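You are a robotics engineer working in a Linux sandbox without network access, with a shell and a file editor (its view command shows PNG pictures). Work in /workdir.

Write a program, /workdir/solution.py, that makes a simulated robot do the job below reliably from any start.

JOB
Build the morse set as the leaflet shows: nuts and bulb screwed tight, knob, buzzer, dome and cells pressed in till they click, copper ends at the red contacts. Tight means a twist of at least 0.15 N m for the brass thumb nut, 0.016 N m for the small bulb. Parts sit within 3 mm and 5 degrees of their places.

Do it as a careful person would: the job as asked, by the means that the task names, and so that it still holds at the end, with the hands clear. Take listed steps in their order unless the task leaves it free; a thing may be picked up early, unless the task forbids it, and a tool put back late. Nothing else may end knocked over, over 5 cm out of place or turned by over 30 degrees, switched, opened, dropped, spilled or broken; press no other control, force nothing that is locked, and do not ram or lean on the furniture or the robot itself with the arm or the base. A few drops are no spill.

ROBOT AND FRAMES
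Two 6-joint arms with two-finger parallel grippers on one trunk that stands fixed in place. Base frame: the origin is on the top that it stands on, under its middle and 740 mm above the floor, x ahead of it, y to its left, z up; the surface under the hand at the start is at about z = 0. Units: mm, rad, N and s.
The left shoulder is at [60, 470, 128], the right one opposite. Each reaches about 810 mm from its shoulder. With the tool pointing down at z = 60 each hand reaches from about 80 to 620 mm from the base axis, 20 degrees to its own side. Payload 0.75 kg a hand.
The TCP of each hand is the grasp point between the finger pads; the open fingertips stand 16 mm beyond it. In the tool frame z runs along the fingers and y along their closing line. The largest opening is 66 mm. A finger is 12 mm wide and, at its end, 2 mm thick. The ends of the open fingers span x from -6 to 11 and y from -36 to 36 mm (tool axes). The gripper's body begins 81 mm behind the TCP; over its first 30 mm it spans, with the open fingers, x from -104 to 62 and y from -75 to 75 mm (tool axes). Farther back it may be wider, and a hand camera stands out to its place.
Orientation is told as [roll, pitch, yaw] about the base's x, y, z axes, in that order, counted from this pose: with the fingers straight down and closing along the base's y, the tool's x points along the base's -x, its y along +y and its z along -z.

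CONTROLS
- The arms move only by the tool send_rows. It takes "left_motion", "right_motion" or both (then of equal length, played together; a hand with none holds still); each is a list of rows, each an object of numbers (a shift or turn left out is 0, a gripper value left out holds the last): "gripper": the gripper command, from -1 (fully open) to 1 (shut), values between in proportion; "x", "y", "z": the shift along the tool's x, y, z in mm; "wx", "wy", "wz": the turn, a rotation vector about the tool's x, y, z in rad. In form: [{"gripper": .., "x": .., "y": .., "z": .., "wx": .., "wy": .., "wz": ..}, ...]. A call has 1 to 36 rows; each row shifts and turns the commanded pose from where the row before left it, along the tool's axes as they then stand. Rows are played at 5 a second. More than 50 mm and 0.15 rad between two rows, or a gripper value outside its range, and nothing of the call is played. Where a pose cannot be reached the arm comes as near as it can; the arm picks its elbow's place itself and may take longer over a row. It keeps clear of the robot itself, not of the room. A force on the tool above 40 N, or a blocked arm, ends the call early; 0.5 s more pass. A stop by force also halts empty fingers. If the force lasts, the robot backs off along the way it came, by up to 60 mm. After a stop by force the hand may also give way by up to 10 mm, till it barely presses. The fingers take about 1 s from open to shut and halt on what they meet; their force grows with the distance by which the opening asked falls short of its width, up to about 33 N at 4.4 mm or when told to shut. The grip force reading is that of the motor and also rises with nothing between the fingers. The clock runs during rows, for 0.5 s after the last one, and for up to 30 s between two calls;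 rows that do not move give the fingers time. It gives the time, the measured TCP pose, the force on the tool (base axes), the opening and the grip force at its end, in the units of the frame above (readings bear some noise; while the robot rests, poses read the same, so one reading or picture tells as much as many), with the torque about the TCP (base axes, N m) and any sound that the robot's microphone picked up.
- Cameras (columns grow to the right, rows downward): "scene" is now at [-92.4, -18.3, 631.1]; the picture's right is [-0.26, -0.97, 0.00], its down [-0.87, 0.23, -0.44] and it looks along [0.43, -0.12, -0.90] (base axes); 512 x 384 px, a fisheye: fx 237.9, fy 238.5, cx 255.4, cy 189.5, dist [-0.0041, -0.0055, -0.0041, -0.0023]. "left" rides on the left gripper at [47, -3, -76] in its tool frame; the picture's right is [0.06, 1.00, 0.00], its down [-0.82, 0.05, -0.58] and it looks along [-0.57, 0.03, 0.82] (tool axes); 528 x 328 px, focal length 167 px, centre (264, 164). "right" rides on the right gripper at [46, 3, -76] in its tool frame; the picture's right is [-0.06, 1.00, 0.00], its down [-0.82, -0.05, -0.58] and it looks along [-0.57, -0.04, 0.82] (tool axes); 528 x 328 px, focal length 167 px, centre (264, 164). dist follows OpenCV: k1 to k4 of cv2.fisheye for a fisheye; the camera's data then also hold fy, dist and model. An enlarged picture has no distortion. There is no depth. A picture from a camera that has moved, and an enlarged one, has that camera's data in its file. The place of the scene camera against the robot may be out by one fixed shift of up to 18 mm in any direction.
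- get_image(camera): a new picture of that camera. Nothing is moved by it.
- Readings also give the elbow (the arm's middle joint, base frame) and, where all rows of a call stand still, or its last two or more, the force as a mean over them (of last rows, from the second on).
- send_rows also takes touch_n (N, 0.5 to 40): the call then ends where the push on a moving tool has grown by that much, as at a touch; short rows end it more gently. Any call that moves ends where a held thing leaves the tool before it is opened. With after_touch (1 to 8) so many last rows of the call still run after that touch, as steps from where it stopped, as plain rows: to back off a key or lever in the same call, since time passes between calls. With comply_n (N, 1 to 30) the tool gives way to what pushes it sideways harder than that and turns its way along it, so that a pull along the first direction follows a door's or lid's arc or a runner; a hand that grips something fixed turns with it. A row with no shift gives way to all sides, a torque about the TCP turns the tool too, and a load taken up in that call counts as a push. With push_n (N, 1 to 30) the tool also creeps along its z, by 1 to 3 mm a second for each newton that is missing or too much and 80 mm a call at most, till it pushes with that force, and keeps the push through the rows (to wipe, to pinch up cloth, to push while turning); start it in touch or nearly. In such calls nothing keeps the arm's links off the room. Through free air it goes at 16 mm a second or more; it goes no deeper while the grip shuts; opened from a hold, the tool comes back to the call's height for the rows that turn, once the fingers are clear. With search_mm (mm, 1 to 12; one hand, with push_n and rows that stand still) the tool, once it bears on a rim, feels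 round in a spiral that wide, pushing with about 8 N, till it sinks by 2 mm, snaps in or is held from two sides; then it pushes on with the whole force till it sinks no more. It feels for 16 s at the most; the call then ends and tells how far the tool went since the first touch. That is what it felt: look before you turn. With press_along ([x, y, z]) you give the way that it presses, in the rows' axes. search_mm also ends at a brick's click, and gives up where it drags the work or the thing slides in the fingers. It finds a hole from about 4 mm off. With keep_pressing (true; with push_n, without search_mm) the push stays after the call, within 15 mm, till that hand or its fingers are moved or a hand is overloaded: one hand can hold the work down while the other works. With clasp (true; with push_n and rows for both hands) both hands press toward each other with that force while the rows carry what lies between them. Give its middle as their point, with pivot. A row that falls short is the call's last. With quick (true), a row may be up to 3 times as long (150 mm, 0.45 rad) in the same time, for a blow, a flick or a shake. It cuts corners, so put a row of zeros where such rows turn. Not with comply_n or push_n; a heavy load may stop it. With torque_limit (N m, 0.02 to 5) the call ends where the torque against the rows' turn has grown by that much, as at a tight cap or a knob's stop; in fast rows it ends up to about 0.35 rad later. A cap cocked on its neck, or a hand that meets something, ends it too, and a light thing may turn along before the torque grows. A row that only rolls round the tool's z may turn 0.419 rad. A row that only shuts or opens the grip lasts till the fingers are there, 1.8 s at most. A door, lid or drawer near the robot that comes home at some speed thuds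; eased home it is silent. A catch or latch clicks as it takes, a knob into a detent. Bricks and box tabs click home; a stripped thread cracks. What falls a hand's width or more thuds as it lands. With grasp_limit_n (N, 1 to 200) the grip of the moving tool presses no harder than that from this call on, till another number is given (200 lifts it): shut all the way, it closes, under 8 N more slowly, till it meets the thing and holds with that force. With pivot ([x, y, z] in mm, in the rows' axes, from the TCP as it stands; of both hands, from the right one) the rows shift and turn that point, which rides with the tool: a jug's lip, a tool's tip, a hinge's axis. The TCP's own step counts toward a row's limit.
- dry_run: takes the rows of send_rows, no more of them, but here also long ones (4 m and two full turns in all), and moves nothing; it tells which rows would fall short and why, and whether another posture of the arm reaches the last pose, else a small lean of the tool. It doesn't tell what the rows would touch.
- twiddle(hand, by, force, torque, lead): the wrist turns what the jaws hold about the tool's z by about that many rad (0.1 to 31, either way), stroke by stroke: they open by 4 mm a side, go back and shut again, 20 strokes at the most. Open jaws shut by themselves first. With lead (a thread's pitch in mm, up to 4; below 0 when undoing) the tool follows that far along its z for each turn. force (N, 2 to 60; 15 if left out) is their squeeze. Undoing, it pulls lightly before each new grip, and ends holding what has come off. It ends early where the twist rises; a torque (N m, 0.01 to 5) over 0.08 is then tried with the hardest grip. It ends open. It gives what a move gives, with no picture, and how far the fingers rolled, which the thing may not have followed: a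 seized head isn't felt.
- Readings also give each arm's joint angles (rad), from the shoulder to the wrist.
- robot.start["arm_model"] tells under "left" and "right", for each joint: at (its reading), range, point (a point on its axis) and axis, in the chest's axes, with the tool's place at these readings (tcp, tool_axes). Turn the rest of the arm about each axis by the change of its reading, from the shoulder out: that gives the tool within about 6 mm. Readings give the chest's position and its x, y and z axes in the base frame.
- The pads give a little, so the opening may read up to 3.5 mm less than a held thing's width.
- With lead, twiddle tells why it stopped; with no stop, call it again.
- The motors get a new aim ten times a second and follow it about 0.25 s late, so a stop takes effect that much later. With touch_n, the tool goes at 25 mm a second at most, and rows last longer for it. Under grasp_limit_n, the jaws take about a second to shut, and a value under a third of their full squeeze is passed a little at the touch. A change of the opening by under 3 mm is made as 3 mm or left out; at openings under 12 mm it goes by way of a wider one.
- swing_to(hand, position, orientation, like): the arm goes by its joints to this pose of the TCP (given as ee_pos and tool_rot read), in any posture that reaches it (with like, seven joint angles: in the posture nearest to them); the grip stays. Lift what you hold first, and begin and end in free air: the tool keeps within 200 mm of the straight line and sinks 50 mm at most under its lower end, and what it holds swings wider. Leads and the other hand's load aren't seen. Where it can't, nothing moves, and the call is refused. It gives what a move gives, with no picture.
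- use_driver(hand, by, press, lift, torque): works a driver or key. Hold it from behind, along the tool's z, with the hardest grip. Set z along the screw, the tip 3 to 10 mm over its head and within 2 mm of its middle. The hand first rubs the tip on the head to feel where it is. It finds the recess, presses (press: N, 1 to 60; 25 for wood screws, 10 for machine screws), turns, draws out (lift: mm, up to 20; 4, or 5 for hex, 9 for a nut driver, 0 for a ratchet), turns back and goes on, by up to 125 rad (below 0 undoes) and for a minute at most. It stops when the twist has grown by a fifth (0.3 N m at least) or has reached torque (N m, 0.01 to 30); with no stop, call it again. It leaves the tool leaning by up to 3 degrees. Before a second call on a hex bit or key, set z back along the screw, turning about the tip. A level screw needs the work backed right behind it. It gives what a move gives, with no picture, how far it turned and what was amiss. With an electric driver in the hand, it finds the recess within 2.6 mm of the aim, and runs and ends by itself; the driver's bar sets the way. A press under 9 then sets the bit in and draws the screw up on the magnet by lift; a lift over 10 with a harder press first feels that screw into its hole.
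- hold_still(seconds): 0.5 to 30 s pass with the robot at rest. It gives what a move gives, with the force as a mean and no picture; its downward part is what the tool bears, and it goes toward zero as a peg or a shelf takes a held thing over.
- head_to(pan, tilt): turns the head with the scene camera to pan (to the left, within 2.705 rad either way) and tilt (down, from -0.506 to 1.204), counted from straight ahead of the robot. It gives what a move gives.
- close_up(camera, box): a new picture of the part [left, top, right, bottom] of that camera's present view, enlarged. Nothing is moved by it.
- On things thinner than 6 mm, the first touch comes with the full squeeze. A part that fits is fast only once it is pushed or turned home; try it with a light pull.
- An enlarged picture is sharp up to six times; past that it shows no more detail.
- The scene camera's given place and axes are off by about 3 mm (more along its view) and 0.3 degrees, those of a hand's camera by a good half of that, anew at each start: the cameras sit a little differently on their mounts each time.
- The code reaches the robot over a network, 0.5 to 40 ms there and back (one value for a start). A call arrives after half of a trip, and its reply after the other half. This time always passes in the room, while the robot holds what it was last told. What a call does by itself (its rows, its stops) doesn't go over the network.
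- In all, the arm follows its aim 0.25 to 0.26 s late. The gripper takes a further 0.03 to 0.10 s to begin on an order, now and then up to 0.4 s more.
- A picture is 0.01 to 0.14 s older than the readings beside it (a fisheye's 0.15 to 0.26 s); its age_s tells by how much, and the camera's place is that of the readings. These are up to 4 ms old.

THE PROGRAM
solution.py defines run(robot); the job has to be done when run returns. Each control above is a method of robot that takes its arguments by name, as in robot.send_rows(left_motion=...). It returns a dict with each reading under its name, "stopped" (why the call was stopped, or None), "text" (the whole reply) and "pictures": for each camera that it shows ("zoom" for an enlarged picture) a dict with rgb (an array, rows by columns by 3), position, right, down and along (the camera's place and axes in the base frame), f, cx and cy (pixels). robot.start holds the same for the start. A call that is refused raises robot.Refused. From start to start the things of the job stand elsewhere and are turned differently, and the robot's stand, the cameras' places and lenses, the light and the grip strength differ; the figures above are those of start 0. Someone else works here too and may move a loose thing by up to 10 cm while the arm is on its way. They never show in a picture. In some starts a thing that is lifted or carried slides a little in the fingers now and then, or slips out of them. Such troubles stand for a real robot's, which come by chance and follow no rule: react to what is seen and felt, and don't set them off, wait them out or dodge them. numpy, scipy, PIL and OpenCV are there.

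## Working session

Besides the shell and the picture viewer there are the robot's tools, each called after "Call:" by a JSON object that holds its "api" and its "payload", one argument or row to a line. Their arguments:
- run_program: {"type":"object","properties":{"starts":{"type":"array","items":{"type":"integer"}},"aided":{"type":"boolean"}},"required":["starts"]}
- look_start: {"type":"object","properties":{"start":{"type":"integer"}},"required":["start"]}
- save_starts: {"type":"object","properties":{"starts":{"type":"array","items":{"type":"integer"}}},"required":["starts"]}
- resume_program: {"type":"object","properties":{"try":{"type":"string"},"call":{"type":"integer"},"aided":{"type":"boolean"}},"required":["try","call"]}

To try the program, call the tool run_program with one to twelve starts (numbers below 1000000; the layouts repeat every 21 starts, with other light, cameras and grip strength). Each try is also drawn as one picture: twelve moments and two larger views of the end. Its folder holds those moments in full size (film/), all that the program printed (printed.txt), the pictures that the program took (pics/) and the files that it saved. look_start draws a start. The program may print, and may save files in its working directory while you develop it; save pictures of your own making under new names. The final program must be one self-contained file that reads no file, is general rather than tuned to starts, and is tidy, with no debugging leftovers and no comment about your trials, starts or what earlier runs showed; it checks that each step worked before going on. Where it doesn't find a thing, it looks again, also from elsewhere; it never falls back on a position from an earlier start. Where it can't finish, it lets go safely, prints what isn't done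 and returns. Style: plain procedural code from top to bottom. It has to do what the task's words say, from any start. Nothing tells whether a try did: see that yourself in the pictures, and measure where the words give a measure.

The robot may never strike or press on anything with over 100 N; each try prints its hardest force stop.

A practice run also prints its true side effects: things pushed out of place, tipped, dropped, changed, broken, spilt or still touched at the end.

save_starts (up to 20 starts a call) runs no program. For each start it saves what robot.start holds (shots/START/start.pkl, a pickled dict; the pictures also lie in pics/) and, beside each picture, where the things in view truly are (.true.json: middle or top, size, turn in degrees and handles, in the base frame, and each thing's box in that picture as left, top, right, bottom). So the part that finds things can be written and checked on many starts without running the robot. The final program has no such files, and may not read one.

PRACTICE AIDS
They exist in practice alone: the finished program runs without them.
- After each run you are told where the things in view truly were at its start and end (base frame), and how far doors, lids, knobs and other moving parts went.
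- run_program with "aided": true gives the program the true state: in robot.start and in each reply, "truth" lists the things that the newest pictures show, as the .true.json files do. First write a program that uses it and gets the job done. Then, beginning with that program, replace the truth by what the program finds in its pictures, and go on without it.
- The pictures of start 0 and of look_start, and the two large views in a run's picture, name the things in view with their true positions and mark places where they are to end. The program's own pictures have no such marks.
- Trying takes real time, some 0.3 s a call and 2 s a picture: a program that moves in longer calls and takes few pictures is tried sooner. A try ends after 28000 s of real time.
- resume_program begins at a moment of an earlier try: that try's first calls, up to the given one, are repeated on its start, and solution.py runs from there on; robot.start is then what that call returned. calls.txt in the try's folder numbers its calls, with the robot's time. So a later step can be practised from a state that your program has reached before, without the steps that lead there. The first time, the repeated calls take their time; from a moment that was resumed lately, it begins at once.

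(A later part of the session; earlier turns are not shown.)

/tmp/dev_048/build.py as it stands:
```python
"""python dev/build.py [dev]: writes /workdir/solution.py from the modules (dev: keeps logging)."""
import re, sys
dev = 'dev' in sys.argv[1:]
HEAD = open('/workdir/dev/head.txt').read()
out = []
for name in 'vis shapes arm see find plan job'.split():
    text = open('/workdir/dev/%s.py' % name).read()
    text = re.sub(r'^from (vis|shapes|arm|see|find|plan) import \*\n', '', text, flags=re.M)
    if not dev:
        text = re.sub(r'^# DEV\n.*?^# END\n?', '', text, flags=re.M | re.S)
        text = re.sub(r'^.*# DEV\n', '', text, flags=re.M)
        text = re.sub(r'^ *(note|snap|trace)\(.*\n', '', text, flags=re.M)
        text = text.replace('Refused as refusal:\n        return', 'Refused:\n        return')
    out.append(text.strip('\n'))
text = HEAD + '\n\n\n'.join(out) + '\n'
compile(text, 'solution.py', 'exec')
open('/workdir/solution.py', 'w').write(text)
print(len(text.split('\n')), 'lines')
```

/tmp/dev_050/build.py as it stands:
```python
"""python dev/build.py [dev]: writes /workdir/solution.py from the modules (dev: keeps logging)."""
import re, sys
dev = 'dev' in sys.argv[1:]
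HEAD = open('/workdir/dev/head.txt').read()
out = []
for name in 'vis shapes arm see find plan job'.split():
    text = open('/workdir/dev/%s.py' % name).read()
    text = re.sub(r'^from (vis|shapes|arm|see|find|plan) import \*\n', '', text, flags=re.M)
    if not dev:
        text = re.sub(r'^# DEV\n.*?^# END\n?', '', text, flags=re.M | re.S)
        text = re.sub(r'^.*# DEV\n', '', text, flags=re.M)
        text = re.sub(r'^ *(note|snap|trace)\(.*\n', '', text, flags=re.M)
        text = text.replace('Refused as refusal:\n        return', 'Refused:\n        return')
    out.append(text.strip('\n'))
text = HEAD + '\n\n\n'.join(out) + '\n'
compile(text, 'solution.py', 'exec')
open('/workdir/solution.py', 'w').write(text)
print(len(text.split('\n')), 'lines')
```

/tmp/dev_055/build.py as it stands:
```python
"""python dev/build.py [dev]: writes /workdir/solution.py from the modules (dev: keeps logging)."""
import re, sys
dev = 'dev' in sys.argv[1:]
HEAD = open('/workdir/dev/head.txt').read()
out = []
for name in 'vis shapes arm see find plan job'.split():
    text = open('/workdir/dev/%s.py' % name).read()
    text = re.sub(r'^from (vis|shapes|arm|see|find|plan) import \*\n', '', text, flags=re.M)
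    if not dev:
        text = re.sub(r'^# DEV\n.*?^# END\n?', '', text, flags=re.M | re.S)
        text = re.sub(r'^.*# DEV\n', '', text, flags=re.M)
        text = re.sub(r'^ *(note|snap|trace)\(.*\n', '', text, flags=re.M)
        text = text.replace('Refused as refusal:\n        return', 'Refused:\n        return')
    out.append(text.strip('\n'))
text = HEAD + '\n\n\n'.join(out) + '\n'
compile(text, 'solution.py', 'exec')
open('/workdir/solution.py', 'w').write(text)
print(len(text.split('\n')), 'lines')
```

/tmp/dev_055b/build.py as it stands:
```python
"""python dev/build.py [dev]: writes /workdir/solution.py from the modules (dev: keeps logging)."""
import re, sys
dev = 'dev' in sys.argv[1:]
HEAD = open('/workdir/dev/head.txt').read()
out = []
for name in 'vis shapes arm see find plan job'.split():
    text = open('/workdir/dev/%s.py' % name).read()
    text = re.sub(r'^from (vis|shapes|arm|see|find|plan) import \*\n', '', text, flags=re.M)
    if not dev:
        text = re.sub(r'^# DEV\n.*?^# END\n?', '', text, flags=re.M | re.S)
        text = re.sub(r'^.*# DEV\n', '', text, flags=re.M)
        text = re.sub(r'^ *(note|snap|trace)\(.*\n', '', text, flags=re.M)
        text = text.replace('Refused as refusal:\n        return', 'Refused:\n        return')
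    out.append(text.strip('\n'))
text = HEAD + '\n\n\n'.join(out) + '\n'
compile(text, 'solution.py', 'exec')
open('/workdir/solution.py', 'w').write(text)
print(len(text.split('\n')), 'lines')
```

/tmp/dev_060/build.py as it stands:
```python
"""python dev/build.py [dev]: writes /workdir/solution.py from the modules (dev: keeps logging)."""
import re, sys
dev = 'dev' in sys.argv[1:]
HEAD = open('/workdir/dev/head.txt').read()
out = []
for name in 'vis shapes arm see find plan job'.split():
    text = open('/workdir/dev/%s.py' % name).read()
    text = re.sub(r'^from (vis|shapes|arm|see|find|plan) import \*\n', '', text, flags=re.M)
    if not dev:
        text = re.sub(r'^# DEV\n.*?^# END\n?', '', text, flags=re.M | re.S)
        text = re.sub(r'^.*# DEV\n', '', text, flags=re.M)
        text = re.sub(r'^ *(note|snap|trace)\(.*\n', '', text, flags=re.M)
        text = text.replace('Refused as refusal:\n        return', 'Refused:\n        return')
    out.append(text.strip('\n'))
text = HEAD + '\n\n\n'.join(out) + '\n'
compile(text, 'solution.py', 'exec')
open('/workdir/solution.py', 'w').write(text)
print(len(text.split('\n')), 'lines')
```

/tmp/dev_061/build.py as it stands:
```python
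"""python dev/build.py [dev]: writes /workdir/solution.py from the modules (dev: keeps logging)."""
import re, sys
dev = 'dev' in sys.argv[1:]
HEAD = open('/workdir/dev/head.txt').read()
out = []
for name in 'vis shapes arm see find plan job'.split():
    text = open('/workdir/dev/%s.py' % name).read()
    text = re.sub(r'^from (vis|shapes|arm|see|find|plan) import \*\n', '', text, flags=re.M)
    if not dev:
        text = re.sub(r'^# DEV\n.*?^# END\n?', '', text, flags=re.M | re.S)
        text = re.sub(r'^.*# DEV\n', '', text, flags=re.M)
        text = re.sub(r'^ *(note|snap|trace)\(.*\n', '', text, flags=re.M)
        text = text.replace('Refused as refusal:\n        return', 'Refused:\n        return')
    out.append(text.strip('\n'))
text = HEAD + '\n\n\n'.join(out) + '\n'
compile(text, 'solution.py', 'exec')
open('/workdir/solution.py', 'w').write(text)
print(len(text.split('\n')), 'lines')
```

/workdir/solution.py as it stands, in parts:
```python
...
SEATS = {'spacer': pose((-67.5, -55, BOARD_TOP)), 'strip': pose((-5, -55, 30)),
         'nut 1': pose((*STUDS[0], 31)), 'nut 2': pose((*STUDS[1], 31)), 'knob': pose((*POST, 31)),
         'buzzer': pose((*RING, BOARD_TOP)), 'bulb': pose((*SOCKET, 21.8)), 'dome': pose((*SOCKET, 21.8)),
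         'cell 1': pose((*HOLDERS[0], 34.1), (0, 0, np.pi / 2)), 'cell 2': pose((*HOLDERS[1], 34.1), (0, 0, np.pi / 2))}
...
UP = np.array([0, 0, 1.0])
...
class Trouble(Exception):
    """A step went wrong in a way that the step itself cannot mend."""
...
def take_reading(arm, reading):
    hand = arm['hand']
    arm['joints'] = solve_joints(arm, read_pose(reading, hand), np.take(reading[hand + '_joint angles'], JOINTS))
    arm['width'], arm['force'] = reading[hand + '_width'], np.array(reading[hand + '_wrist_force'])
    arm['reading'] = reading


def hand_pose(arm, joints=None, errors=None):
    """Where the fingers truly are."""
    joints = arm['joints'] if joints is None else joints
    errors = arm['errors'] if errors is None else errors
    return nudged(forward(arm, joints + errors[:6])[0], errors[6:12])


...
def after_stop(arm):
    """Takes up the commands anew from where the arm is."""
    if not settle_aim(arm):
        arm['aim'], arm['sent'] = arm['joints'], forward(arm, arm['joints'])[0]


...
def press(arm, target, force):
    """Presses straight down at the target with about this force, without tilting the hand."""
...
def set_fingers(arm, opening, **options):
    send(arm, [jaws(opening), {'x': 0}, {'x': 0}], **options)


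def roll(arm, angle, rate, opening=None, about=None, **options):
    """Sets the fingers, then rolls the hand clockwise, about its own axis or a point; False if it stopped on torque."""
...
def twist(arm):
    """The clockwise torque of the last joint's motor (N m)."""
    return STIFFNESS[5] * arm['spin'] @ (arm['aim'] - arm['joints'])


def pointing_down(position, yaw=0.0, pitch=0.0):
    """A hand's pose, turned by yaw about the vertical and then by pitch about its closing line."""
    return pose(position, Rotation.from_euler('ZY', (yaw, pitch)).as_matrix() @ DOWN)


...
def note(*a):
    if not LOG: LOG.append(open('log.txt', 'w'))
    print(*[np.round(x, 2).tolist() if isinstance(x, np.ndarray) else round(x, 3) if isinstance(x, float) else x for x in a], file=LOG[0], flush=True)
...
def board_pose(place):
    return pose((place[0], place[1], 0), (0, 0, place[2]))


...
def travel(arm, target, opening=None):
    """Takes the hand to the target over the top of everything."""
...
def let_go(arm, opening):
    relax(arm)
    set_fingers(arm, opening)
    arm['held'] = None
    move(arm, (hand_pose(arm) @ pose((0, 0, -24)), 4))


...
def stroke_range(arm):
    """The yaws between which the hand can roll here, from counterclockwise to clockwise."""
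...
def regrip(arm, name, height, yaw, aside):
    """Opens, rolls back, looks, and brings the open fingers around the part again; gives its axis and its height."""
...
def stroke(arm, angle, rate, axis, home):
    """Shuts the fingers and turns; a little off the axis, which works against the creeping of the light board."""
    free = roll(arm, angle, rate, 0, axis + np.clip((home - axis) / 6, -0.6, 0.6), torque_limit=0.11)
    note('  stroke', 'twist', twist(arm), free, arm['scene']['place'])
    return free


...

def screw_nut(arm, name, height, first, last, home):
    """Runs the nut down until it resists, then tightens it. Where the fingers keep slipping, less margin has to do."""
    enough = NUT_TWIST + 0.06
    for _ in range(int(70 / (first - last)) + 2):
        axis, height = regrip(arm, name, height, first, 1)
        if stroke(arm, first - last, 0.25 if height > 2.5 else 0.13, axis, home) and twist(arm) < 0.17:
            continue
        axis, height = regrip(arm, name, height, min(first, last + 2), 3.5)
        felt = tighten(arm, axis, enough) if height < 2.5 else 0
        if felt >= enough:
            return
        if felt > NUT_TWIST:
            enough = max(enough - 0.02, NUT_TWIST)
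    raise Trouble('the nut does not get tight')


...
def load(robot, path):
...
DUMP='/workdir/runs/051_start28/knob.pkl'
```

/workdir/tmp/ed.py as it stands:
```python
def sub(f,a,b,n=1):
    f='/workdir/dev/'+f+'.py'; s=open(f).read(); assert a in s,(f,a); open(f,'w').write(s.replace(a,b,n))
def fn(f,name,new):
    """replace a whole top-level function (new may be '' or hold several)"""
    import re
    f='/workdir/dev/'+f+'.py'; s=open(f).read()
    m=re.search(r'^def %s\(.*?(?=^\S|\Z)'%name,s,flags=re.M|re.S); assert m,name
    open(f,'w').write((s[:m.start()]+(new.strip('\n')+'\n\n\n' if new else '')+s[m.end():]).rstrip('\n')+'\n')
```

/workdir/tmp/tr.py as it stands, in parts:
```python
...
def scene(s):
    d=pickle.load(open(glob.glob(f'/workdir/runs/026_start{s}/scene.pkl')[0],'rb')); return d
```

```bash
cd /workdir; sed -n 120,147p dev/shapes.py; cat tmp/ed.py; cat tmp/res2.sh; for r in runs/066_*; do echo $r; grep -a "^    twist" $r/log.txt | awk '{printf "%.2f ", $2}'; echo; done
```

```text
    'bulb': (12, 360, 18, 0, 1.5, 30, 12.2, 13, 8.5, 5.5, 'screw', 1),
    'dome': (12, 360, 18, 0, 3, 46, 28.2, 200, 8.5, 2, 'press', 0),
    'cell': (1, 15, -2.5, 0, 2.5, 42, 24.5, 200, 17.6, 8.5, 'press', 0)}.items()}
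ROUND = ('nut', 'knob', 'buzzer', 'bulb', 'dome')
# Further grips, the safer ones first, for a part that lies awkwardly: the point between the pads, the hand's turns
# about the part's x and z (degrees), and the part's width there.
OTHER_GRIPS = {'spacer': [((x, y, z), turn, 0, width) for x in (0, -20, 20, -34, 34)
                          for y, z, turn, width in ((0, 9, 0, 20.8), (3, 6, -90, 11))] + [((0, 0, 12.5), 0, 0, 20.8)],
               'strip': [((x, 0, z), 0, 0, 18.9) for z in (-4, -1.5, 0.5) for x in (-6, 25, -30, 55, -60)]
                        + [((90, 0, 5), 0, 90, 4.5)],
               'cell': [((x, 0, z), 0, 0, 24) for z in (0.5, 7) for x in (0, -12, 12)] + [((0, 0, 3), 0, 90, 48.5)],
               'nut': [((0, 0, 6), 0, 0, 24.1), ((0, 0, 7), 90, 0, 14)],
               'knob': [((0, 0, 13), 0, 0, 28.5), ((0, 0, 10.6), 90, 0, 20.5)],
               'buzzer': [((0, 0, 10), 90, 0, 19)],
               'bulb': [((0, 0, 8), 0, 0, 10.5)],
               'dome': [((0, 0, z), 0, 0, 28.2) for z in (7, 14)]}
# How a part may lie once it has fallen, as heading, pitch and roll (degrees).
ANY_TILT = [(turn, tilt, 0) for tilt, step in ((0, 360), (30, 45), (60, 30), (90, 20), (120, 30), (150, 45), (180, 360))
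            for turn in range(0, 360, step)]
TUMBLES = {'spacer': [(turn, tilt, roll) for turn in (-8, 0, 8) for tilt in (-20, 0, 20) for roll in (-25, 0, 25, 90)],
           'strip': [(turn, tilt, roll) for turn in (0, 180) for tilt in (-7, 0, 7) for roll in (-50, -25, 0, 25, 50)],
           'cell': [(turn, tilt, 0) for turn in range(0, 360, 12) for tilt in (-20, 0, 20)] + [(0, -90, 0), (0, 90, 0)]}
# The pitches and rolls (degrees) in which a part is at rest on a flat top.
STANCES = {'spacer': [(0, 0), (0, 90)], 'strip': [(0, 0)], 'nut': [(0, 0), (41, 0), (90, 0), (180, 0)],
           'knob': [(0, 0), (61, 0), (90, 0), (180, 0)], 'buzzer': [(0, 0), (90, 0), (180, 0)],
           'bulb': [(0, 0), (90, 0), (180, 0)], 'dome': [(0, 0), (90, 0)], 'cell': [(0, 0), (90, 0), (-90, 0)]}
# The least twist of the wrist (N m), its own friction included, that shows a nut and the bulb to be tight.
NUT_TWIST, BULB_TWIST = 0.2, 0.07
def sub(f,a,b,n=1):
    f='/workdir/dev/'+f+'.py'; s=open(f).read(); assert a in s,(f,a); open(f,'w').write(s.replace(a,b,n))
def fn(f,name,new):
    """replace a whole top-level function (new may be '' or hold several)"""
    import re
    f='/workdir/dev/'+f+'.py'; s=open(f).read()
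    m=re.search(r'^def %s\(.*?(?=^\S|\Z)'%name,s,flags=re.M|re.S); assert m,name
    open(f,'w').write((s[:m.start()]+(new.strip('\n')+'\n\n\n' if new else '')+s[m.end():]).rstrip('\n')+'\n')
#!/bin/bash
# res2.sh RUN DUMP STOPSTEP: dev build that resumes from a dump and ends before STOPSTEP
d=$(ls -d /workdir/runs/$1*|head -1)
python /workdir/dev/build.py dev >/dev/null
cat >> /workdir/solution.py <<EOT
plain_dump = dump
def dump(arms, tag):
    if tag == '$3': raise StopIteration
    plain_dump(arms, tag)
def run(robot):
    arms = load(robot,'$d/$2.pkl')
    for a in arms: a['errand'] = a['held'] = None; take_reading(a, robot.get_state()) if 0 else None
    try:
        survey(arms, kind([n for n in SEATS if n not in arms[0]['scene']['fitted']][0])); build(arms)
    except StopIteration: finish(arms)
EOT
runs/066_start20
0.22 0.23 0.31 0.28 0.28 0.33 
runs/066_start44
0.17 0.20 0.19 0.19 0.20 0.31 0.28 0.17 0.22 0.26 0.21 
runs/066_start45
0.23 0.25 0.27 0.29 0.20 0.32 0.21 
runs/066_start46
0.27 0.28 0.19 0.24 0.25 0.28 0.28 
runs/066_start47

runs/066_start48
0.18 0.20 0.25 0.25 0.27 0.27 0.24 0.26 0.30 
runs/066_start49
0.23 0.23 0.22 0.28 0.30 0.23 0.27 0.21 
runs/066_start50
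0.21 0.15 0.16 0.17 0.20 0.23 0.25 0.13 0.14 0.17 0.18 0.15 0.17 0.25 0.31 0.25 0.26 0.21 
runs/066_start51
0.15 0.11 0.24 0.18 0.27 0.33 0.21 0.19 0.17 0.22 0.26 0.19 
runs/066_start52
0.15 0.30 0.11 0.20 0.13 0.20 0.21 0.24 0.19 0.17 0.23 0.29 0.14 
runs/066_start53
0.25 0.26 0.23 0.23 0.28 0.31 
runs/066_start54
0.32 0.19 0.27 0.23 
```

```bash
cd /workdir/tmp; cp -r ../dev /tmp/dev_069; cat > e70.py <<'EOF'
from ed import *
fn('job','tighten','''
def tighten(arm, axis, angle):
    """Turns the nut on in small steps until it resists hard, by this angle at the most; gives the twists felt."""
    set_fingers(arm, 0)
    press(arm, hand_pose(arm), 6)
    felt = []
    while len(felt) < angle / 0.08 and max(felt, default=0) < HARD_TWIST:
        roll(arm, 0.08, 0.1, about=axis)
        felt.append(twist(arm))
        note('    twist', twist(arm), arm['width'], arm['reading'][arm['hand'] + '_moment'], arm['reading'][arm['hand'] + '_grip_force'])
    return felt
''')
fn('job','screw_nut','''
def screw_nut(arm, name, height, first, last, home):
    """Runs the nut down, then tightens it until it resists hard or the fingers keep slipping on it at a good twist."""
    felt = []
    for _ in range(int(70 / (first - last)) + 3):
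        axis, height = regrip(arm, name, height, first, 1)
        if stroke(arm, first - last, 0.25 if height > 2.5 else 0.13, axis, home) and twist(arm) < 0.17:
            continue
        axis, height = regrip(arm, name, height, min(first, last + 2), 3.5)
        if height < 2.5:
            felt += tighten(arm, axis, min(first - last, 1.1))
            if felt[-1] >= HARD_TWIST or sum(torque > NUT_TWIST for torque in felt) > 15:
                return
    raise Trouble('the nut does not get tight')
''')
sub('shapes','''# The least twist of the wrist (N m), its own friction included, that shows a nut and the bulb to be tight.
NUT_TWIST, BULB_TWIST = 0.2, 0.07''','''# The least twist of the wrist (N m), its own friction included, that shows a nut and the bulb to be tight,
# and the twist beyond which the board might begin to turn.
NUT_TWIST, BULB_TWIST, HARD_TWIST = 0.19, 0.07, 0.35''')
EOF
python e70.py; cat > x_nut.py <<'EOF'
def run(robot):
    arms = load(robot, DUMP)
    for a in arms: a['errand'] = a['held'] = None
    arm = arms[0]; scene = arm['scene']; after_stop(arm)
    for name in ('nut 1', 'nut 2'):
        shape = scene['fitted'].pop(name)
        spot = (board_pose(scene['place']) @ SEATS[name])[:3, 3]
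        def angle():
            r = robot.get_image(camera='left'); tr = r['truth']; things = tr['things'] if isinstance(tr, dict) else tr
            b = [t for t in things if t['name'] == 'morse board'][0]
            n = min((t for t in things if t['name'] == 'brass thumb nut'), key=lambda t: np.hypot(*(t['centre'][:2] - spot[:2])))
            return round((n['yaw'] - b['yaw']) % 360)
        def undo():
            axis, _ = regrip(arm, name, 0, last + 0.2, 3.5)
            a0 = angle(); set_fingers(arm, 0, grasp_limit_n=200); press(arm, hand_pose(arm), 6); out = []
            for k in range(30):
                roll(arm, -0.06, 0.1, about=axis); out.append((angle(), round(twist(arm), 2)))
                if (out[-1][0] - a0) % 360 in range(42, 100): break
            print(name, 'final', a0, 'undo', ' '.join('%d:%.2f' % o for o in out))
        travel(arm, pointing_down(spot + 50 * UP, 0), 36)
        axis, _ = regrip(arm, name, 0, 0, 3.5)
        first, last = stroke_range(arm)
        undo()
        t0 = arm['reading']['time']
        screw_nut(arm, name, 0, first, last, axis)
        print('  took', arm['reading']['time'] - t0, scene['place'])
        undo()
        let_go(arm, 40); scene['fitted'][name] = shape
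EOF
cd ..; python dev/build.py dev; cat tmp/x_nut.py >> solution.py; echo "DUMP='/workdir/runs/051_start28/knob.pkl'" >> solution.py; grep -a STEP runs/066_start52/log.txt; head -3 runs/068*/calls.txt
```

```text
2028 lines
STEP spacer call 2 time 0.7 1.5
STEP strip call 65 time 100.4 9.7
STEP nut 1 call 94 time 143.5 9.7
STEP nut 2 call 211 time 330.9 9.7
STEP knob call 357 time 546.3 9.7
STEP buzzer call 431 time 597.6 670.2
STEP bulb call 462 time 597.6 717.6
STEP dome call 538 time 597.6 839.7
STEP cell 1 call 586 time 597.6 895.9
STEP cell 2 call 639 time 987.7 943.5
1 0.7 s swing_to
2 1.5 s swing_to
3 2.2 s swing_to
```

Call:
{"api": "resume_program", "payload": {
  "try": "051_start28",
  "call": 840,
  "aided": true
}}

```text
start 28: the program ran to its end; ended at 1470 s after 389 calls; force stops 0; side effects: none; picture: runs/070_start28/film.png
truly, at the start (base frame, mm): morse board middle [182.0, -27.0, 20.0], turned -84.0 degrees; spacer block middle [241.0, 198.0, 10.0], turned 1.0 degrees; brass strip middle [171.0, 271.0, 21.0], turned 1.0 degrees; brass thumb nut middle [161.0, 195.0, 11.0], turned 91.0 degrees; brass thumb nut middle [115.0, 194.0, 11.0], turned 91.0 degrees; round cell middle [219.0, -256.0, 17.0], turned -87.0 degrees; round cell middle [223.0, -326.0, 17.0], turned 93.0 degrees; key knob middle [70.0, 193.0, 15.0], turned 91.0 degrees; buzzer middle [144.0, -255.0, 14.0], turned 93.0 degrees; lamp dome middle [148.0, -335.0, 23.0], turned 93.0 degrees; morse set leaflet middle [427.0, -141.0, 133.0], turned -98.0 degrees; key parts tray middle [172.0, 231.0, 10.0], turned -89.0 degrees; buzzer parts tray middle [171.0, -293.0, 7.0], turned -87.0 degrees
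truly, at the end (base frame, mm): morse board middle [173.0, -15.0, 20.0], turned -91.0 degrees; spacer block middle [118.0, 52.0, 24.0], turned -90.0 degrees; brass strip middle [118.0, -10.0, 35.0], turned -91.0 degrees; brass thumb nut middle [119.0, 80.0, 39.0], turned -168.0 degrees; brass thumb nut middle [118.0, 25.0, 39.0], turned -79.0 degrees; round cell middle [219.0, -256.0, 17.0], turned -87.0 degrees; round cell middle [223.0, -326.0, 17.0], turned 93.0 degrees; key knob middle [70.0, 193.0, 15.0], turned 91.0 degrees; buzzer middle [144.0, -255.0, 14.0], turned 93.0 degrees; lamp dome middle [148.0, -335.0, 23.0], turned 93.0 degrees; key parts tray middle [172.0, 231.0, 10.0], turned -89.0 degrees; buzzer parts tray middle [171.0, -293.0, 7.0], turned -87.0 degrees; morse set leaflet middle [427.0, -141.0, 133.0], turned -98.0 degrees; tape measure middle [650.0, -530.0, 33.0], turned -70.0 degrees; offcut bin middle [620.0, -680.0, 63.0], turned -90.0 degrees
nut 1 final 251 undo 253:-0.18 256:-0.13 260:-0.15 264:-0.07 267:-0.10 270:-0.09 274:-0.03 277:-0.13 281:-0.07 284:-0.09 288:-0.06 291:-0.10 295:-0.03
  took 66.10000000000014 [177.53594007 -13.1295694   -1.57891252]
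nut 1 final 239 undo 239:-0.14 239:-0.20 240:-0.20 240:-0.21 240:-0.14 240:-0.13 240:-0.18 241:-0.23 241:-0.23 241:-0.27 241:-0.17 242:-0.21 242:-0.24 242:-0.24 246:-0.25 249:-0.21 253:-0.18 257:-0.14 260:-0.14 264:-0.09 268:-0.07 271:-0.04 275:-0.05 278:-0.03 282:-0.08
nut 2 final 324 undo 325:-0.16 325:-0.28 325:-0.21 325:-0.13 325:-0.10 325:-0.13 326:-0.30 326:-0.19 326:-0.14 326:-0.18 326:-0.19 327:-0.20 327:-0.25 327:-0.19 327:-0.16 327:-0.11 328:-0.13 328:-0.15 328:-0.11 328:-0.12 328:-0.11 328:-0.17 329:-0.19 329:-0.23 329:-0.23 329:-0.16 329:-0.16 330:-0.20 330:-0.25 330:-0.22
  took 60.40000000000009 [178.36589073 -13.85287006  -1.5751078 ]
nut 2 final 327 undo 327:-0.17 327:-0.14 328:-0.25 328:-0.16 328:-0.15 328:-0.11 328:-0.20 329:-0.22 329:-0.22 329:-0.22 329:-0.16 329:-0.17 330:-0.25 332:-0.28 336:-0.24 340:-0.16 344:-0.11 347:-0.11 351:-0.08 354:-0.10 358:-0.06 1:-0.09 5:-0.05 8:-0.10 12:-0.06
```

```bash
cd /workdir; grep -a -i "crack" runs/070*/log.txt | head; grep -a "^    twist" runs/070_start28/log.txt | awk '{printf "%.2f ", $2}'; echo; python dev/build.py dev; cat tmp/x_nut.py >> solution.py; echo "DUMP='/workdir/runs/066_start52/knob.pkl'" >> solution.py; for r in runs/066_*; do echo -n "$r "; grep -a "^    twist" $r/log.txt | awk '{printf "%s ", $NF}' | cut -c1-30; echo; done
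```

```text
0.19 0.26 0.13 0.20 0.26 0.26 0.21 0.22 0.26 0.32 0.32 0.21 0.30 0.15 0.22 0.28 0.31 0.24 0.24 0.27 0.34 0.22 0.25 0.28 0.32 0.23 0.30 0.28 0.16 0.23 0.28 0.21 0.14 0.23 0.29 0.20 0.16 0.27 0.33 0.28 0.21 0.34 0.19 0.17 0.23 0.26 0.14 0.17 0.26 0.26 0.20 0.20 0.26 0.23 0.19 0.15 
2028 lines
runs/066_start20 33.4 33.1 32.6 32.9 33.2 32.9 

runs/066_start44 31.9 32.1 32.0 32.3 31.7 32.2 

runs/066_start45 25.4 26.0 26.1 25.8 25.9 25.7 

runs/066_start46 33.8 33.2 32.8 32.8 33.1 32.7 

runs/066_start47 
runs/066_start48 33.5 33.1 33.1 33.3 32.7 32.8 

runs/066_start49 28.2 28.2 28.5 28.0 27.8 28.0 

runs/066_start50 29.4 29.8 30.3 29.6 30.4 30.0 

runs/066_start51 32.6 33.3 33.2 32.9 32.4 33.3 

runs/066_start52 30.1 29.9 29.9 29.9 29.9 29.9 

runs/066_start53 32.7 32.5 33.2 33.2 33.2 33.1 

runs/066_start54 33.0 33.4 33.0 33.0 
```

Call:
{"api": "resume_program", "payload": {
  "try": "066_start52",
  "call": 357,
  "aided": true
}}

```text
start 52: the program ran to its end; ended at 777 s after 337 calls; force stops 0; side effects: none; picture: runs/071_start52/film.png
truly, at the start (base frame, mm): morse board middle [180.0, -28.0, 20.0], turned -73.0 degrees; spacer block middle [240.0, 198.0, 10.0], turned -1.0 degrees; brass strip middle [174.0, 274.0, 21.0], turned -1.0 degrees; brass thumb nut middle [160.0, 198.0, 11.0], turned 89.0 degrees; brass thumb nut middle [114.0, 199.0, 11.0], turned 89.0 degrees; round cell middle [218.0, -265.0, 17.0], turned -91.0 degrees; round cell middle [217.0, -335.0, 17.0], turned 89.0 degrees; key knob middle [69.0, 200.0, 15.0], turned 89.0 degrees; buzzer middle [143.0, -259.0, 14.0], turned 89.0 degrees; lamp dome middle [142.0, -339.0, 23.0], turned 89.0 degrees; orange t-shirt middle [289.0, 547.0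, 31.0], its own corners (two of the hem, then the upper outer ends) [[321.0, 558.0, 9.0], [295.0, 565.0, 1.0], [231.0, 633.0, 1.0], [316.0, 447.0, 2.0]], the middle of its top edge [245.0, 530.0, 2.0], 21% lying open; buzzer parts tray middle [167.0, -300.0, 7.0], turned -91.0 degrees; magnifying glass middle [630.0, 560.0, 9.0], turned -65.0 degrees; key parts tray middle [173.0, 234.0, 10.0], turned -91.0 degrees; morse set leaflet middle [448.0, 65.0, 133.0], turned -88.0 degrees; felt disc middle [518.0, -337.0, 680.0], turned 90.0 degrees
truly, at the end (base frame, mm): morse board middle [183.0, -10.0, 20.0], turned -83.0 degrees; spacer block middle [120.0, 50.0, 24.0], turned -83.0 degrees; brass strip middle [128.0, -12.0, 35.0], turned -84.0 degrees; brass thumb nut middle [117.0, 77.0, 39.0], turned 166.0 degrees; brass thumb nut middle [124.0, 23.0, 39.0], turned -176.0 degrees; round cell middle [218.0, -265.0, 17.0], turned -91.0 degrees; round cell middle [217.0, -335.0, 17.0], turned 89.0 degrees; key knob middle [69.0, 200.0, 15.0], turned 89.0 degrees; buzzer middle [143.0, -259.0, 14.0], turned 89.0 degrees; lamp dome middle [142.0, -339.0, 23.0], turned 89.0 degrees; key parts tray middle [173.0, 234.0, 10.0], turned -91.0 degrees; buzzer parts tray middle [167.0, -300.0, 7.0], turned -91.0 degrees; morse set leaflet middle [448.0, 65.0, 133.0], turned -88.0 degrees; tape measure middle [650.0, -530.0, 33.0], turned -70.0 degrees; offcut bin middle [620.0, -680.0, 63.0], turned -90.0 degrees
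nut 1 final 217 undo 219:-0.15 222:-0.13 226:-0.13 230:-0.09 233:-0.06 237:-0.08 240:-0.08 243:-0.09 247:-0.05 250:-0.05 254:-0.05 257:-0.07 261:-0.05
  took 55.39999999999998 [187.37693427 -11.67965313  -1.45662595]
nut 1 final 207 undo 207:-0.26 207:-0.26 208:-0.19 208:-0.20 208:-0.25 209:-0.27 209:-0.24 209:-0.21 209:-0.19 210:-0.16 210:-0.17 210:-0.23 210:-0.20 211:-0.25 211:-0.14 211:-0.18 211:-0.24 214:-0.22 218:-0.18 222:-0.16 225:-0.13 229:-0.10 233:-0.07 236:-0.05 239:-0.07 243:-0.04 247:-0.04 250:-0.07
nut 2 final 226 undo 226:-0.25 226:-0.22 227:-0.14 227:-0.12 227:-0.19 227:-0.22 229:-0.26 232:-0.22 236:-0.17 240:-0.13 243:-0.11 247:-0.08 250:-0.07 254:-0.05 257:-0.07 261:-0.04 264:-0.05 268:-0.07
  took 28.200000000000045 [187.20133165 -10.51085179  -1.46642628]
nut 2 final 222 undo 222:-0.21 222:-0.16 222:-0.14 222:-0.22 222:-0.23 223:-0.27 223:-0.24 223:-0.20 224:-0.22 224:-0.25 224:-0.30 225:-0.25 225:-0.20 225:-0.17 225:-0.15 225:-0.21 226:-0.22 226:-0.22 229:-0.10 232:-0.10 236:-0.09 239:-0.09 243:-0.08 246:-0.11 249:-0.10 253:-0.02 256:-0.13 260:-0.06 263:-0.10 267:-0.05
```

```bash
cd /workdir; grep -a -i "heard" runs/071*/log.txt | head; grep -a "^    twist" runs/071_start52/log.txt | awk '{printf "%.2f ", $2}'; echo; tail -95 runs/071_start52/log.txt | cut -c1-220
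```

```text
0.16 0.15 0.27 0.22 0.25 0.17 0.22 0.29 0.24 0.15 0.20 0.29 0.29 0.22 0.18 0.15 0.13 0.26 0.24 0.24 0.21 0.18 0.32 0.27 0.16 0.28 0.30 0.17 0.16 0.16 0.23 0.29 0.26 0.10 0.19 0.27 0.30 0.24 0.22 0.31 0.35 0.36 
   #535 l send_rows 29 {'torque_limit': 0.11, 'pivot': [1.7, -0.3, 0.0]} t 718.5 [130.46, 25.35, 53.2] w 23.9 F [0.4, -2.2, 0.5] stopped in row 7 (left hand): the torque grew by the amount asked; the commanded pose is no
   #536 l swing_to 0  t 719.2 [130.46, 25.25, 53.2] w 23.9 F [-0.2, -0.9, -0.1]
  stroke twist 0.032 False [186.92, -11.04, -1.46]
   #537 l send_rows 2  t 720.2 [130.46, 25.25, 53.2] w 23.9 F [0.4, -0.9, 0.6]
   #538 l send_rows 4  t 721.7 [130.95, 25.14, 53.32] w 35.0 F [1.2, -1.8, -1.2]
   #539 l swing_to 0  t 722.4 [131.26, 25.14, 53.42] w 35.0 F [0.2, -3.2, -0.8]
board 0.707 [-0.53, 0.41, 0.1, 0.05, -0.01, -0.1] sd [0.12, 0.13, 0.17, 0.11, 0.13, 0.09]
      snap 21 board
  errors [1.32, 0.4, -0.09, -1.37, -3.06, 2.86] [-0.13, 0.32, 0.03] [0.25, 0.05, -0.11] [187.2, -10.51] -84.02
nut 2 0.8 [-0.69, -1.02, -0.26, -2.09, 0.52, 0.07]
      snap 22 nut 2
  fitted [-0.69, -1.02, 1.15, -2.09, 0.52, 0.07]
  error [-0.49, 2.72, 0.49]
   #542 l send_rows 5  t 724.4 [131.22, 22.64, 53.39] w 35.0 F [-0.4, -2.4, 0.3]
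  error [-0.38, 0.42, 0.35]
   #543 l send_rows 3  t 725.7 [131.32, 22.64, 53.41] w 23.9 F [1.3, -2.9, 0.4]
   #544 l send_rows 5  t 727.2 [131.41, 22.63, 53.43] w 23.9 F [0.4, -2.0, 9.7]
   #545 l send_rows 1 {'pivot': [3.2, -0.3, 0.0]} t 728.0 [131.03, 22.63, 53.13] w 24.2 F [-0.7, 2.2, 9.3]
    twist 0.161 24.2 [-0.27, -0.15, 0.15] 30.1
   #546 l send_rows 1 {'pivot': [2.8, -0.3, 0.0]} t 728.7 [130.61, 22.7, 52.74] w 24.2 F [-0.9, 0.1, 8.0]
    twist 0.159 24.2 [-0.33, 0.06, 0.16] 30.5
   #547 l send_rows 1 {'pivot': [2.4, -0.4, 0.0]} t 729.4 [130.22, 22.69, 52.2] w 24.2 F [-2.1, 7.1, 6.4]
    twist 0.23 24.2 [-0.3, -0.04, 0.19] 30.2
   #548 l send_rows 1 {'pivot': [2.0, -0.4, 0.0]} t 730.2 [130.16, 22.58, 52.18] w 24.2 F [-0.1, -3.2, 10.5]
    twist 0.294 24.2 [0.24, 0.07, 0.26] 29.2
   #549 l send_rows 1 {'pivot': [2.0, -0.4, 0.0]} t 730.9 [129.95, 22.36, 52.01] w 23.9 F [-0.2, -2.0, 10.4]
    twist 0.257 23.9 [-0.06, -0.07, 0.3] 30.2
   #550 l send_rows 1 {'pivot': [2.0, -0.2, 0.0]} t 731.6 [129.68, 22.54, 51.77] w 24.2 F [0.4, -0.8, 8.9]
    twist 0.103 24.2 [0.14, -0.09, 0.11] 30.0
   #551 l send_rows 1 {'pivot': [1.6, -0.3, 0.0]} t 732.3 [129.67, 22.41, 51.18] w 24.2 F [-1.1, 3.1, 8.3]
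    twist 0.191 24.2 [-0.06, 0.07, 0.18] 30.0
   #552 l send_rows 1 {'pivot': [1.6, -0.3, 0.0]} t 733.1 [129.47, 22.39, 50.78] w 24.2 F [-1.8, 3.8, 7.8]
    twist 0.267 24.2 [-0.07, 0.08, 0.28] 30.2
   #553 l send_rows 1 {'pivot': [1.5, -0.3, 0.0]} t 733.8 [129.37, 22.47, 50.56] w 23.9 F [-1.3, 2.7, 8.0]
    twist 0.297 23.9 [0.09, 0.04, 0.3] 30.2
   #554 l send_rows 1 {'pivot': [1.3, -0.4, 0.0]} t 734.5 [129.18, 22.55, 50.35] w 24.2 F [-1.2, 4.6, 5.9]
    twist 0.243 24.2 [-0.35, 0.03, 0.28] 30.3
   #555 l send_rows 1 {'pivot': [1.1, -0.3, 0.0]} t 735.3 [128.89, 23.32, 50.32] w 24.2 F [-1.5, 5.6, 7.6]
    twist 0.222 24.2 [-0.26, 0.01, 0.29] 29.9
   #556 l send_rows 1 {'pivot': [0.2, -0.4, 0.0]} t 736.0 [128.7, 23.9, 49.99] w 24.2 F [0.2, -4.4, 11.9]
    twist 0.314 24.2 [0.18, 0.03, 0.36] 29.6
   #557 l send_rows 1 {'pivot': [-0.5, -0.4, 0.0]} t 736.8 [128.6, 24.18, 49.87] w 24.2 F [-1.1, 1.5, 10.0]
    twist 0.348 24.2 [-0.25, -0.14, 0.43] 30.0
   #558 l send_rows 1 {'pivot': [-0.9, -0.3, 0.0]} t 737.6 [128.52, 24.86, 49.84] w 24.2 F [-2.6, 7.3, 10.4]
    twist 0.361 24.2 [-0.31, -0.03, 0.4] 30.1
   #559 l send_rows 2  t 738.5 [128.52, 24.96, 49.84] w 24.2 F [0.4, -1.6, 1.3]
   #560 l send_rows 3  t 739.8 [128.47, 24.77, 49.83] w 35.3 F [0.5, -5.4, -1.3]
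   #561 l swing_to 0  t 740.6 [128.46, 24.76, 49.85] w 35.3 F [1.2, -5.8, -0.4]
board 0.827 [-0.14, -0.21, -0.16, 0.07, 0.12, -0.18] sd [0.07, 0.05, 0.08, 0.1, 0.09, 0.05]
      snap 23 board
  errors [1.32, 0.4, -0.08, -1.36, -3.07, 2.85] [-0.12, 0.32, 0.03] [0.24, 0.04, -0.11] [186.97, -10.46] -84.181
nut 2 0.716 [-0.28, 0.15, 0.02, 1.48, 1.03, -0.07]
      snap 24 nut 2
  fitted [-0.28, 0.15, 0.02, 1.48, 1.03, -0.07]
  error [1.75, 4.18, -2.68]
   #564 l send_rows 7  t 742.9 [126.75, 19.73, 54.13] w 35.3 F [1.3, -6.3, 1.5]
  error [0.62, -1.24, 1.27]
   #565 l send_rows 5  t 744.4 [125.92, 22.57, 51.36] w 35.3 F [-1.2, 5.3, -2.9]
  error [-0.21, 1.61, -1.51]
   #566 l send_rows 5  t 745.9 [126.27, 19.77, 51.8] w 35.3 F [1.7, -11.4, -0.2]
   #567 l send_rows 3 {'grasp_limit_n': 200} t 747.3 [126.26, 19.67, 51.5] w 24.2 F [0.6, -7.3, -0.6]
   #568 l send_rows 5  t 748.8 [126.26, 19.67, 51.5] w 24.2 F [-1.2, 4.5, 10.2]
   #569 l send_rows 1 {'pivot': [4.5, -0.9, 0.0]} t 749.5 [126.47, 19.77, 51.32] w 24.2 F [0.4, 2.9, 9.5]
   #570 l send_rows 1 {'pivot': [4.4, -0.9, 0.0]} t 750.3 [126.69, 19.68, 50.8] w 23.9 F [0.2, 1.5, 10.3]
   #571 l send_rows 1 {'pivot': [4.3, -0.8, 0.0]} t 751.0 [127.0, 19.69, 50.49] w 24.2 F [-0.1, 1.6, 8.8]
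   #572 l send_rows 1 {'pivot': [4.2, -0.8, 0.0]} t 751.8 [127.31, 19.49, 50.3] w 24.2 F [0.4, 3.5, 7.8]
   #573 l send_rows 1 {'pivot': [4.3, -1.0, 0.0]} t 752.6 [127.62, 19.6, 49.9] w 24.2 F [0.4, 3.6, 8.0]
   #574 l send_rows 1 {'pivot': [4.1, -1.0, 0.0]} t 753.3 [127.76, 19.83, 49.66] w 23.9 F [0.4, 3.0, 8.7]
   #575 l send_rows 1 {'pivot': [3.9, -0.8, 0.0]} t 754.1 [128.06, 19.84, 49.39] w 24.2 F [0.6, 2.6, 7.1]
   #576 l send_rows 1 {'pivot': [3.9, -0.9, 0.0]} t 754.9 [128.28, 20.05, 49.17] w 24.2 F [-0.8, 3.9, 7.5]
   #577 l send_rows 1 {'pivot': [3.7, -0.8, 0.0]} t 755.6 [128.39, 19.97, 48.58] w 24.2 F [2.5, -6.1, 10.3]
   #578 l send_rows 1 {'pivot': [3.8, -0.7, 0.0]} t 756.4 [128.52, 20.4, 48.44] w 24.5 F [0.6, -3.7, 8.4]
   #579 l send_rows 1 {'pivot': [3.3, -0.6, 0.0]} t 757.1 [128.73, 20.41, 48.25] w 24.5 F [1.5, -5.0, 8.7]
   #580 l send_rows 1 {'pivot': [3.4, -0.6, 0.0]} t 757.9 [128.95, 20.74, 47.96] w 24.5 F [0.2, -0.9, 7.9]
   #581 l send_rows 1 {'pivot': [3.1, -0.6, 0.0]} t 758.6 [129.15, 20.85, 47.86] w 24.5 F [0.0, 0.4, 6.6]
   #582 l send_rows 1 {'pivot': [3.1, -0.6, 0.0]} t 759.4 [129.27, 21.08, 47.65] w 24.5 F [0.4, -2.9, 6.5]
   #583 l send_rows 1 {'pivot': [2.9, -0.6, 0.0]} t 760.2 [129.39, 21.3, 47.54] w 24.5 F [1.1, -5.3, 7.6]
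   #584 l send_rows 1 {'pivot': [2.7, -0.6, 0.0]} t 760.9 [129.28, 21.31, 47.55] w 24.2 F [1.2, -5.5, 7.6]
   #585 l send_rows 1 {'pivot': [2.7, -0.3, 0.0]} t 761.7 [129.39, 21.43, 47.44] w 24.2 F [0.8, -5.2, 7.4]
   #586 l send_rows 1 {'pivot': [2.6, -0.3, 0.0]} t 762.4 [129.4, 21.66, 47.31] w 23.9 F [1.2, -6.6, 8.2]
   #587 l send_rows 1 {'pivot': [2.4, -0.3, 0.0]} t 763.2 [129.5, 21.79, 47.23] w 23.9 F [-0.3, -1.5, 7.4]
   #588 l send_rows 1 {'pivot': [2.4, -0.2, 0.0]} t 764.0 [129.6, 21.9, 47.23] w 23.9 F [0.4, -7.4, 7.3]
   #589 l send_rows 1 {'pivot': [2.3, -0.2, 0.0]} t 764.8 [129.71, 21.93, 47.23] w 23.9 F [-0.8, 1.5, 5.7]
   #590 l send_rows 1 {'pivot': [2.4, -0.2, 0.0]} t 765.6 [129.81, 22.15, 47.02] w 23.9 F [-0.6, 1.6, 6.5]
   #591 l send_rows 1 {'pivot': [2.3, -0.2, 0.0]} t 766.3 [129.81, 22.27, 47.02] w 23.9 F [-0.5, 2.8, 7.7]
   #592 l send_rows 1 {'pivot': [2.2, -0.2, 0.0]} t 767.1 [129.91, 22.29, 47.0] w 23.9 F [-1.3, 2.0, 6.4]
   #593 l send_rows 1 {'pivot': [2.2, -0.1, 0.0]} t 767.9 [130.01, 22.42, 47.0] w 23.9 F [0.2, 1.9, 5.0]
   #594 l send_rows 1 {'pivot': [2.3, -0.2, 0.0]} t 768.6 [129.99, 22.43, 46.99] w 23.9 F [-0.2, 0.1, 8.0]
   #595 l send_rows 1 {'pivot': [2.2, -0.0, 0.0]} t 769.4 [130.1, 22.55, 46.99] w 23.9 F [0.9, -3.3, 6.0]
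   #596 l send_rows 1 {'pivot': [2.2, -0.1, 0.0]} t 770.1 [130.09, 22.67, 46.99] w 23.9 F [0.1, -4.5, 6.2]
   #597 l send_rows 1 {'pivot': [2.2, -0.0, 0.0]} t 770.9 [130.18, 22.78, 47.0] w 23.9 F [1.0, -4.0, 6.1]
   #598 l send_rows 1 {'pivot': [2.2, -0.0, 0.0]} t 771.6 [130.27, 22.7, 47.19] w 23.9 F [0.3, -5.3, 6.5]
   #599 l send_rows 2  t 772.6 [130.26, 22.7, 47.2] w 23.9 F [0.0, -2.0, 0.5]
   #600 l send_rows 3  t 773.9 [130.77, 22.98, 47.4] w 40.0 F [1.5, -2.5, -0.9]
   #601 l send_rows 15  t 777.5 [131.02, 23.86, 70.91] w 40.0 F [-0.4, 4.5, -3.5]
```

```bash
cd /workdir; tail -3 runs/071_start52/calls.txt; cat > tmp/x_nut2.py <<'EOF'
def run(robot):
    arms = load(robot, DUMP)
    for a in arms: a['errand'] = a['held'] = None
    arm = arms[0]; scene = arm['scene']; take_reading(arm, robot.hold_still(seconds=0.5)); after_stop(arm)
    scene['place'] = np.array([186.97, -10.46, np.radians(-84.18)])
    for name in ('nut 2',):
        shape = scene['fitted'].pop(name)
        spot = (board_pose(scene['place']) @ SEATS[name])[:3, 3]
        def angle():
            r = robot.get_image(camera='left'); tr = r['truth']; things = tr['things'] if isinstance(tr, dict) else tr
            b = [t for t in things if t['name'] == 'morse board'][0]
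            n = min((t for t in things if t['name'] == 'brass thumb nut'), key=lambda t: np.hypot(*(t['centre'][:2] - spot[:2])))
            return round((n['yaw'] - b['yaw']) % 360)
        def turn(way, count, yaw, until):
            axis, _ = regrip(arm, name, 0, yaw, 3.5)
            a0 = angle(); set_fingers(arm, 0, grasp_limit_n=200); press(arm, hand_pose(arm), 6); out = []
            for k in range(count):
                roll(arm, way * 0.06, 0.1, about=axis); out.append((angle(), round(twist(arm), 2), arm['reading']['left_moment'][2], hand_pose(arm)[2, 3]))
                if way * (out[-1][0] - until) <= 0: break
            print(name, way, a0, ' '.join('%d:%.2f/%.2f/%.0f' % o for o in out))
        travel(arm, pointing_down(spot + 50 * UP, 0), 36)
        axis, _ = regrip(arm, name, 0, 0, 3.5)
        first, last = stroke_range(arm)
        turn(1, 30, min(first, last + 2), 222)
        turn(-1, 30, last + 0.2, 255)
        turn(1, 30, min(first, last + 2), 218)
        turn(1, 30, min(first, last + 2), 214)
        turn(-1, 30, last + 0.2, 255)
        turn(-1, 30, last + 0.2, 255)
        let_go(arm, 40); scene['fitted'][name] = shape
EOF
python dev/build.py dev; cat tmp/x_nut2.py >> solution.py; echo "DUMP='/workdir/runs/066_start52/knob.pkl'" >> solution.py
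```

```text
692 772.6 s send_rows
693 773.9 s send_rows
694 777.5 s send_rows
2028 lines
```

Call:
{"api": "resume_program", "payload": {
  "try": "071_start52",
  "call": 694,
  "aided": true
}}

```text
start 52: the program ran to its end; ended at 954 s after 336 calls; force stops 0; side effects: none; picture: runs/072_start52/film.png
truly, at the start (base frame, mm): morse board middle [180.0, -28.0, 20.0], turned -73.0 degrees; spacer block middle [240.0, 198.0, 10.0], turned -1.0 degrees; brass strip middle [174.0, 274.0, 21.0], turned -1.0 degrees; brass thumb nut middle [160.0, 198.0, 11.0], turned 89.0 degrees; brass thumb nut middle [114.0, 199.0, 11.0], turned 89.0 degrees; round cell middle [218.0, -265.0, 17.0], turned -91.0 degrees; round cell middle [217.0, -335.0, 17.0], turned 89.0 degrees; key knob middle [69.0, 200.0, 15.0], turned 89.0 degrees; buzzer middle [143.0, -259.0, 14.0], turned 89.0 degrees; lamp dome middle [142.0, -339.0, 23.0], turned 89.0 degrees; orange t-shirt middle [289.0, 547.0, 31.0], its own corners (two of the hem, then the upper outer ends) [[321.0, 558.0, 9.0], [295.0, 565.0, 1.0], [231.0, 633.0, 1.0], [316.0, 447.0, 2.0]], the middle of its top edge [245.0, 530.0, 2.0], 21% lying open; buzzer parts tray middle [167.0, -300.0, 7.0], turned -91.0 degrees; magnifying glass middle [630.0, 560.0, 9.0], turned -65.0 degrees; key parts tray middle [173.0, 234.0, 10.0], turned -91.0 degrees; morse set leaflet middle [448.0, 65.0, 133.0], turned -88.0 degrees; felt disc middle [518.0, -337.0, 680.0], turned 90.0 degrees
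truly, at the end (base frame, mm): morse board middle [183.0, -11.0, 20.0], turned -83.0 degrees; spacer block middle [120.0, 50.0, 24.0], turned -83.0 degrees; brass strip middle [128.0, -13.0, 35.0], turned -84.0 degrees; brass thumb nut middle [117.0, 77.0, 39.0], turned 166.0 degrees; brass thumb nut middle [123.0, 23.0, 39.0], turned 174.0 degrees; round cell middle [218.0, -265.0, 17.0], turned -91.0 degrees; round cell middle [217.0, -335.0, 17.0], turned 89.0 degrees; key knob middle [69.0, 200.0, 15.0], turned 89.0 degrees; buzzer middle [143.0, -259.0, 14.0], turned 89.0 degrees; lamp dome middle [142.0, -339.0, 23.0], turned 89.0 degrees; key parts tray middle [173.0, 234.0, 10.0], turned -91.0 degrees; buzzer parts tray middle [167.0, -300.0, 7.0], turned -91.0 degrees; morse set leaflet middle [448.0, 65.0, 133.0], turned -88.0 degrees; tape measure middle [650.0, -530.0, 33.0], turned -70.0 degrees; offcut bin middle [620.0, -680.0, 63.0], turned -90.0 degrees
nut 2 1 267 264:0.10/0.10/54 260:0.07/0.04/54 257:0.07/0.05/54 254:0.09/0.04/54 250:0.11/0.08/54 247:0.06/0.07/54 244:0.17/0.13/53 240:0.15/0.05/53 237:0.19/0.13/53 234:0.16/0.16/54 232:0.17/0.17/53 231:0.19/0.22/53 231:0.14/0.16/53 231:0.24/0.25/52 229:0.27/0.31/52 228:0.25/0.26/52 228:0.22/0.26/52 227:0.19/0.14/52 227:0.15/0.17/51 227:0.15/0.18/51 227:0.23/0.26/51 227:0.23/0.23/50 227:0.18/0.18/50 226:0.22/0.19/50 226:0.18/0.21/50 226:0.23/0.26/50 226:0.21/0.23/50 226:0.26/0.22/50 225:0.16/0.24/49 225:0.14/0.19/49
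nut 2 -1 225 226:-0.24/-0.25/53 229:-0.21/-0.27/53 233:-0.14/-0.19/53 236:-0.19/-0.16/53 240:-0.12/-0.08/53 243:-0.09/-0.12/52 247:-0.10/-0.11/52 250:-0.07/-0.07/53 254:-0.03/-0.09/53 258:-0.04/-0.08/53
nut 2 1 258 255:0.09/0.10/53 252:0.09/0.12/53 248:0.10/0.01/53 245:0.13/0.12/53 241:0.11/0.07/53 239:0.16/0.20/53 237:0.18/0.19/53 234:0.18/0.22/52 232:0.18/0.23/52 230:0.28/0.32/52 228:0.21/0.25/52 228:0.24/0.32/52 228:0.19/0.19/51 228:0.20/0.23/51 227:0.25/0.28/51 227:0.29/0.29/51 227:0.23/0.27/51 226:0.22/0.24/50 226:0.15/0.19/50 226:0.19/0.20/50 226:0.20/0.28/50 226:0.23/0.30/50 226:0.21/0.25/49 225:0.19/0.18/49 225:0.16/0.18/49 225:0.15/0.18/48 225:0.20/0.30/48 225:0.25/0.27/48 224:0.16/0.14/48 224:0.22/0.22/48
nut 2 1 224 224:0.26/0.29/53 224:0.19/0.25/53 224:0.19/0.26/52 224:0.18/0.18/52 224:0.17/0.15/52 223:0.24/0.20/51 223:0.27/0.31/51 223:0.25/0.29/51 223:0.22/0.19/51 223:0.12/0.06/51 223:0.22/0.24/50 222:0.25/0.26/50 222:0.26/0.30/50 222:0.25/0.33/50 222:0.24/0.31/50 221:0.21/0.24/50 221:0.24/0.25/49 221:0.26/0.28/49 221:0.22/0.27/49 221:0.20/0.26/49 221:0.17/0.16/48 221:0.16/0.19/48 221:0.22/0.18/48 220:0.19/0.24/48 220:0.22/0.22/48 220:0.14/0.13/48 220:0.19/0.21/48 220:0.21/0.27/48 220:0.27/0.28/48 220:0.24/0.30/48
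nut 2 -1 219 220:-0.15/-0.17/52 220:-0.14/-0.12/52 220:-0.16/-0.15/52 220:-0.25/-0.20/51 220:-0.25/-0.33/51 221:-0.22/-0.23/51 221:-0.22/-0.25/50 221:-0.20/-0.23/50 221:-0.27/-0.30/50 221:-0.23/-0.30/50 222:-0.25/-0.28/49 222:-0.18/-0.25/49 222:-0.16/-0.16/49 222:-0.17/-0.15/49 223:-0.20/-0.20/49 223:-0.25/-0.27/49 223:-0.20/-0.26/49 223:-0.25/-0.24/48 224:-0.15/-0.17/48 224:-0.21/-0.23/48 224:-0.23/-0.26/48 225:-0.24/-0.33/48 229:-0.25/-0.30/48 232:-0.17/-0.23/48 236:-0.14/-0.19/48 240:-0.15/-0.20/48 243:-0.14/-0.12/48 247:-0.13/-0.10/48 250:-0.09/-0.11/48 254:-0.08/-0.10/48
nut 2 -1 254 256:-0.13/-0.09/53
```

```bash
cd /workdir; python dev/build.py dev
```

```text
2028 lines
```

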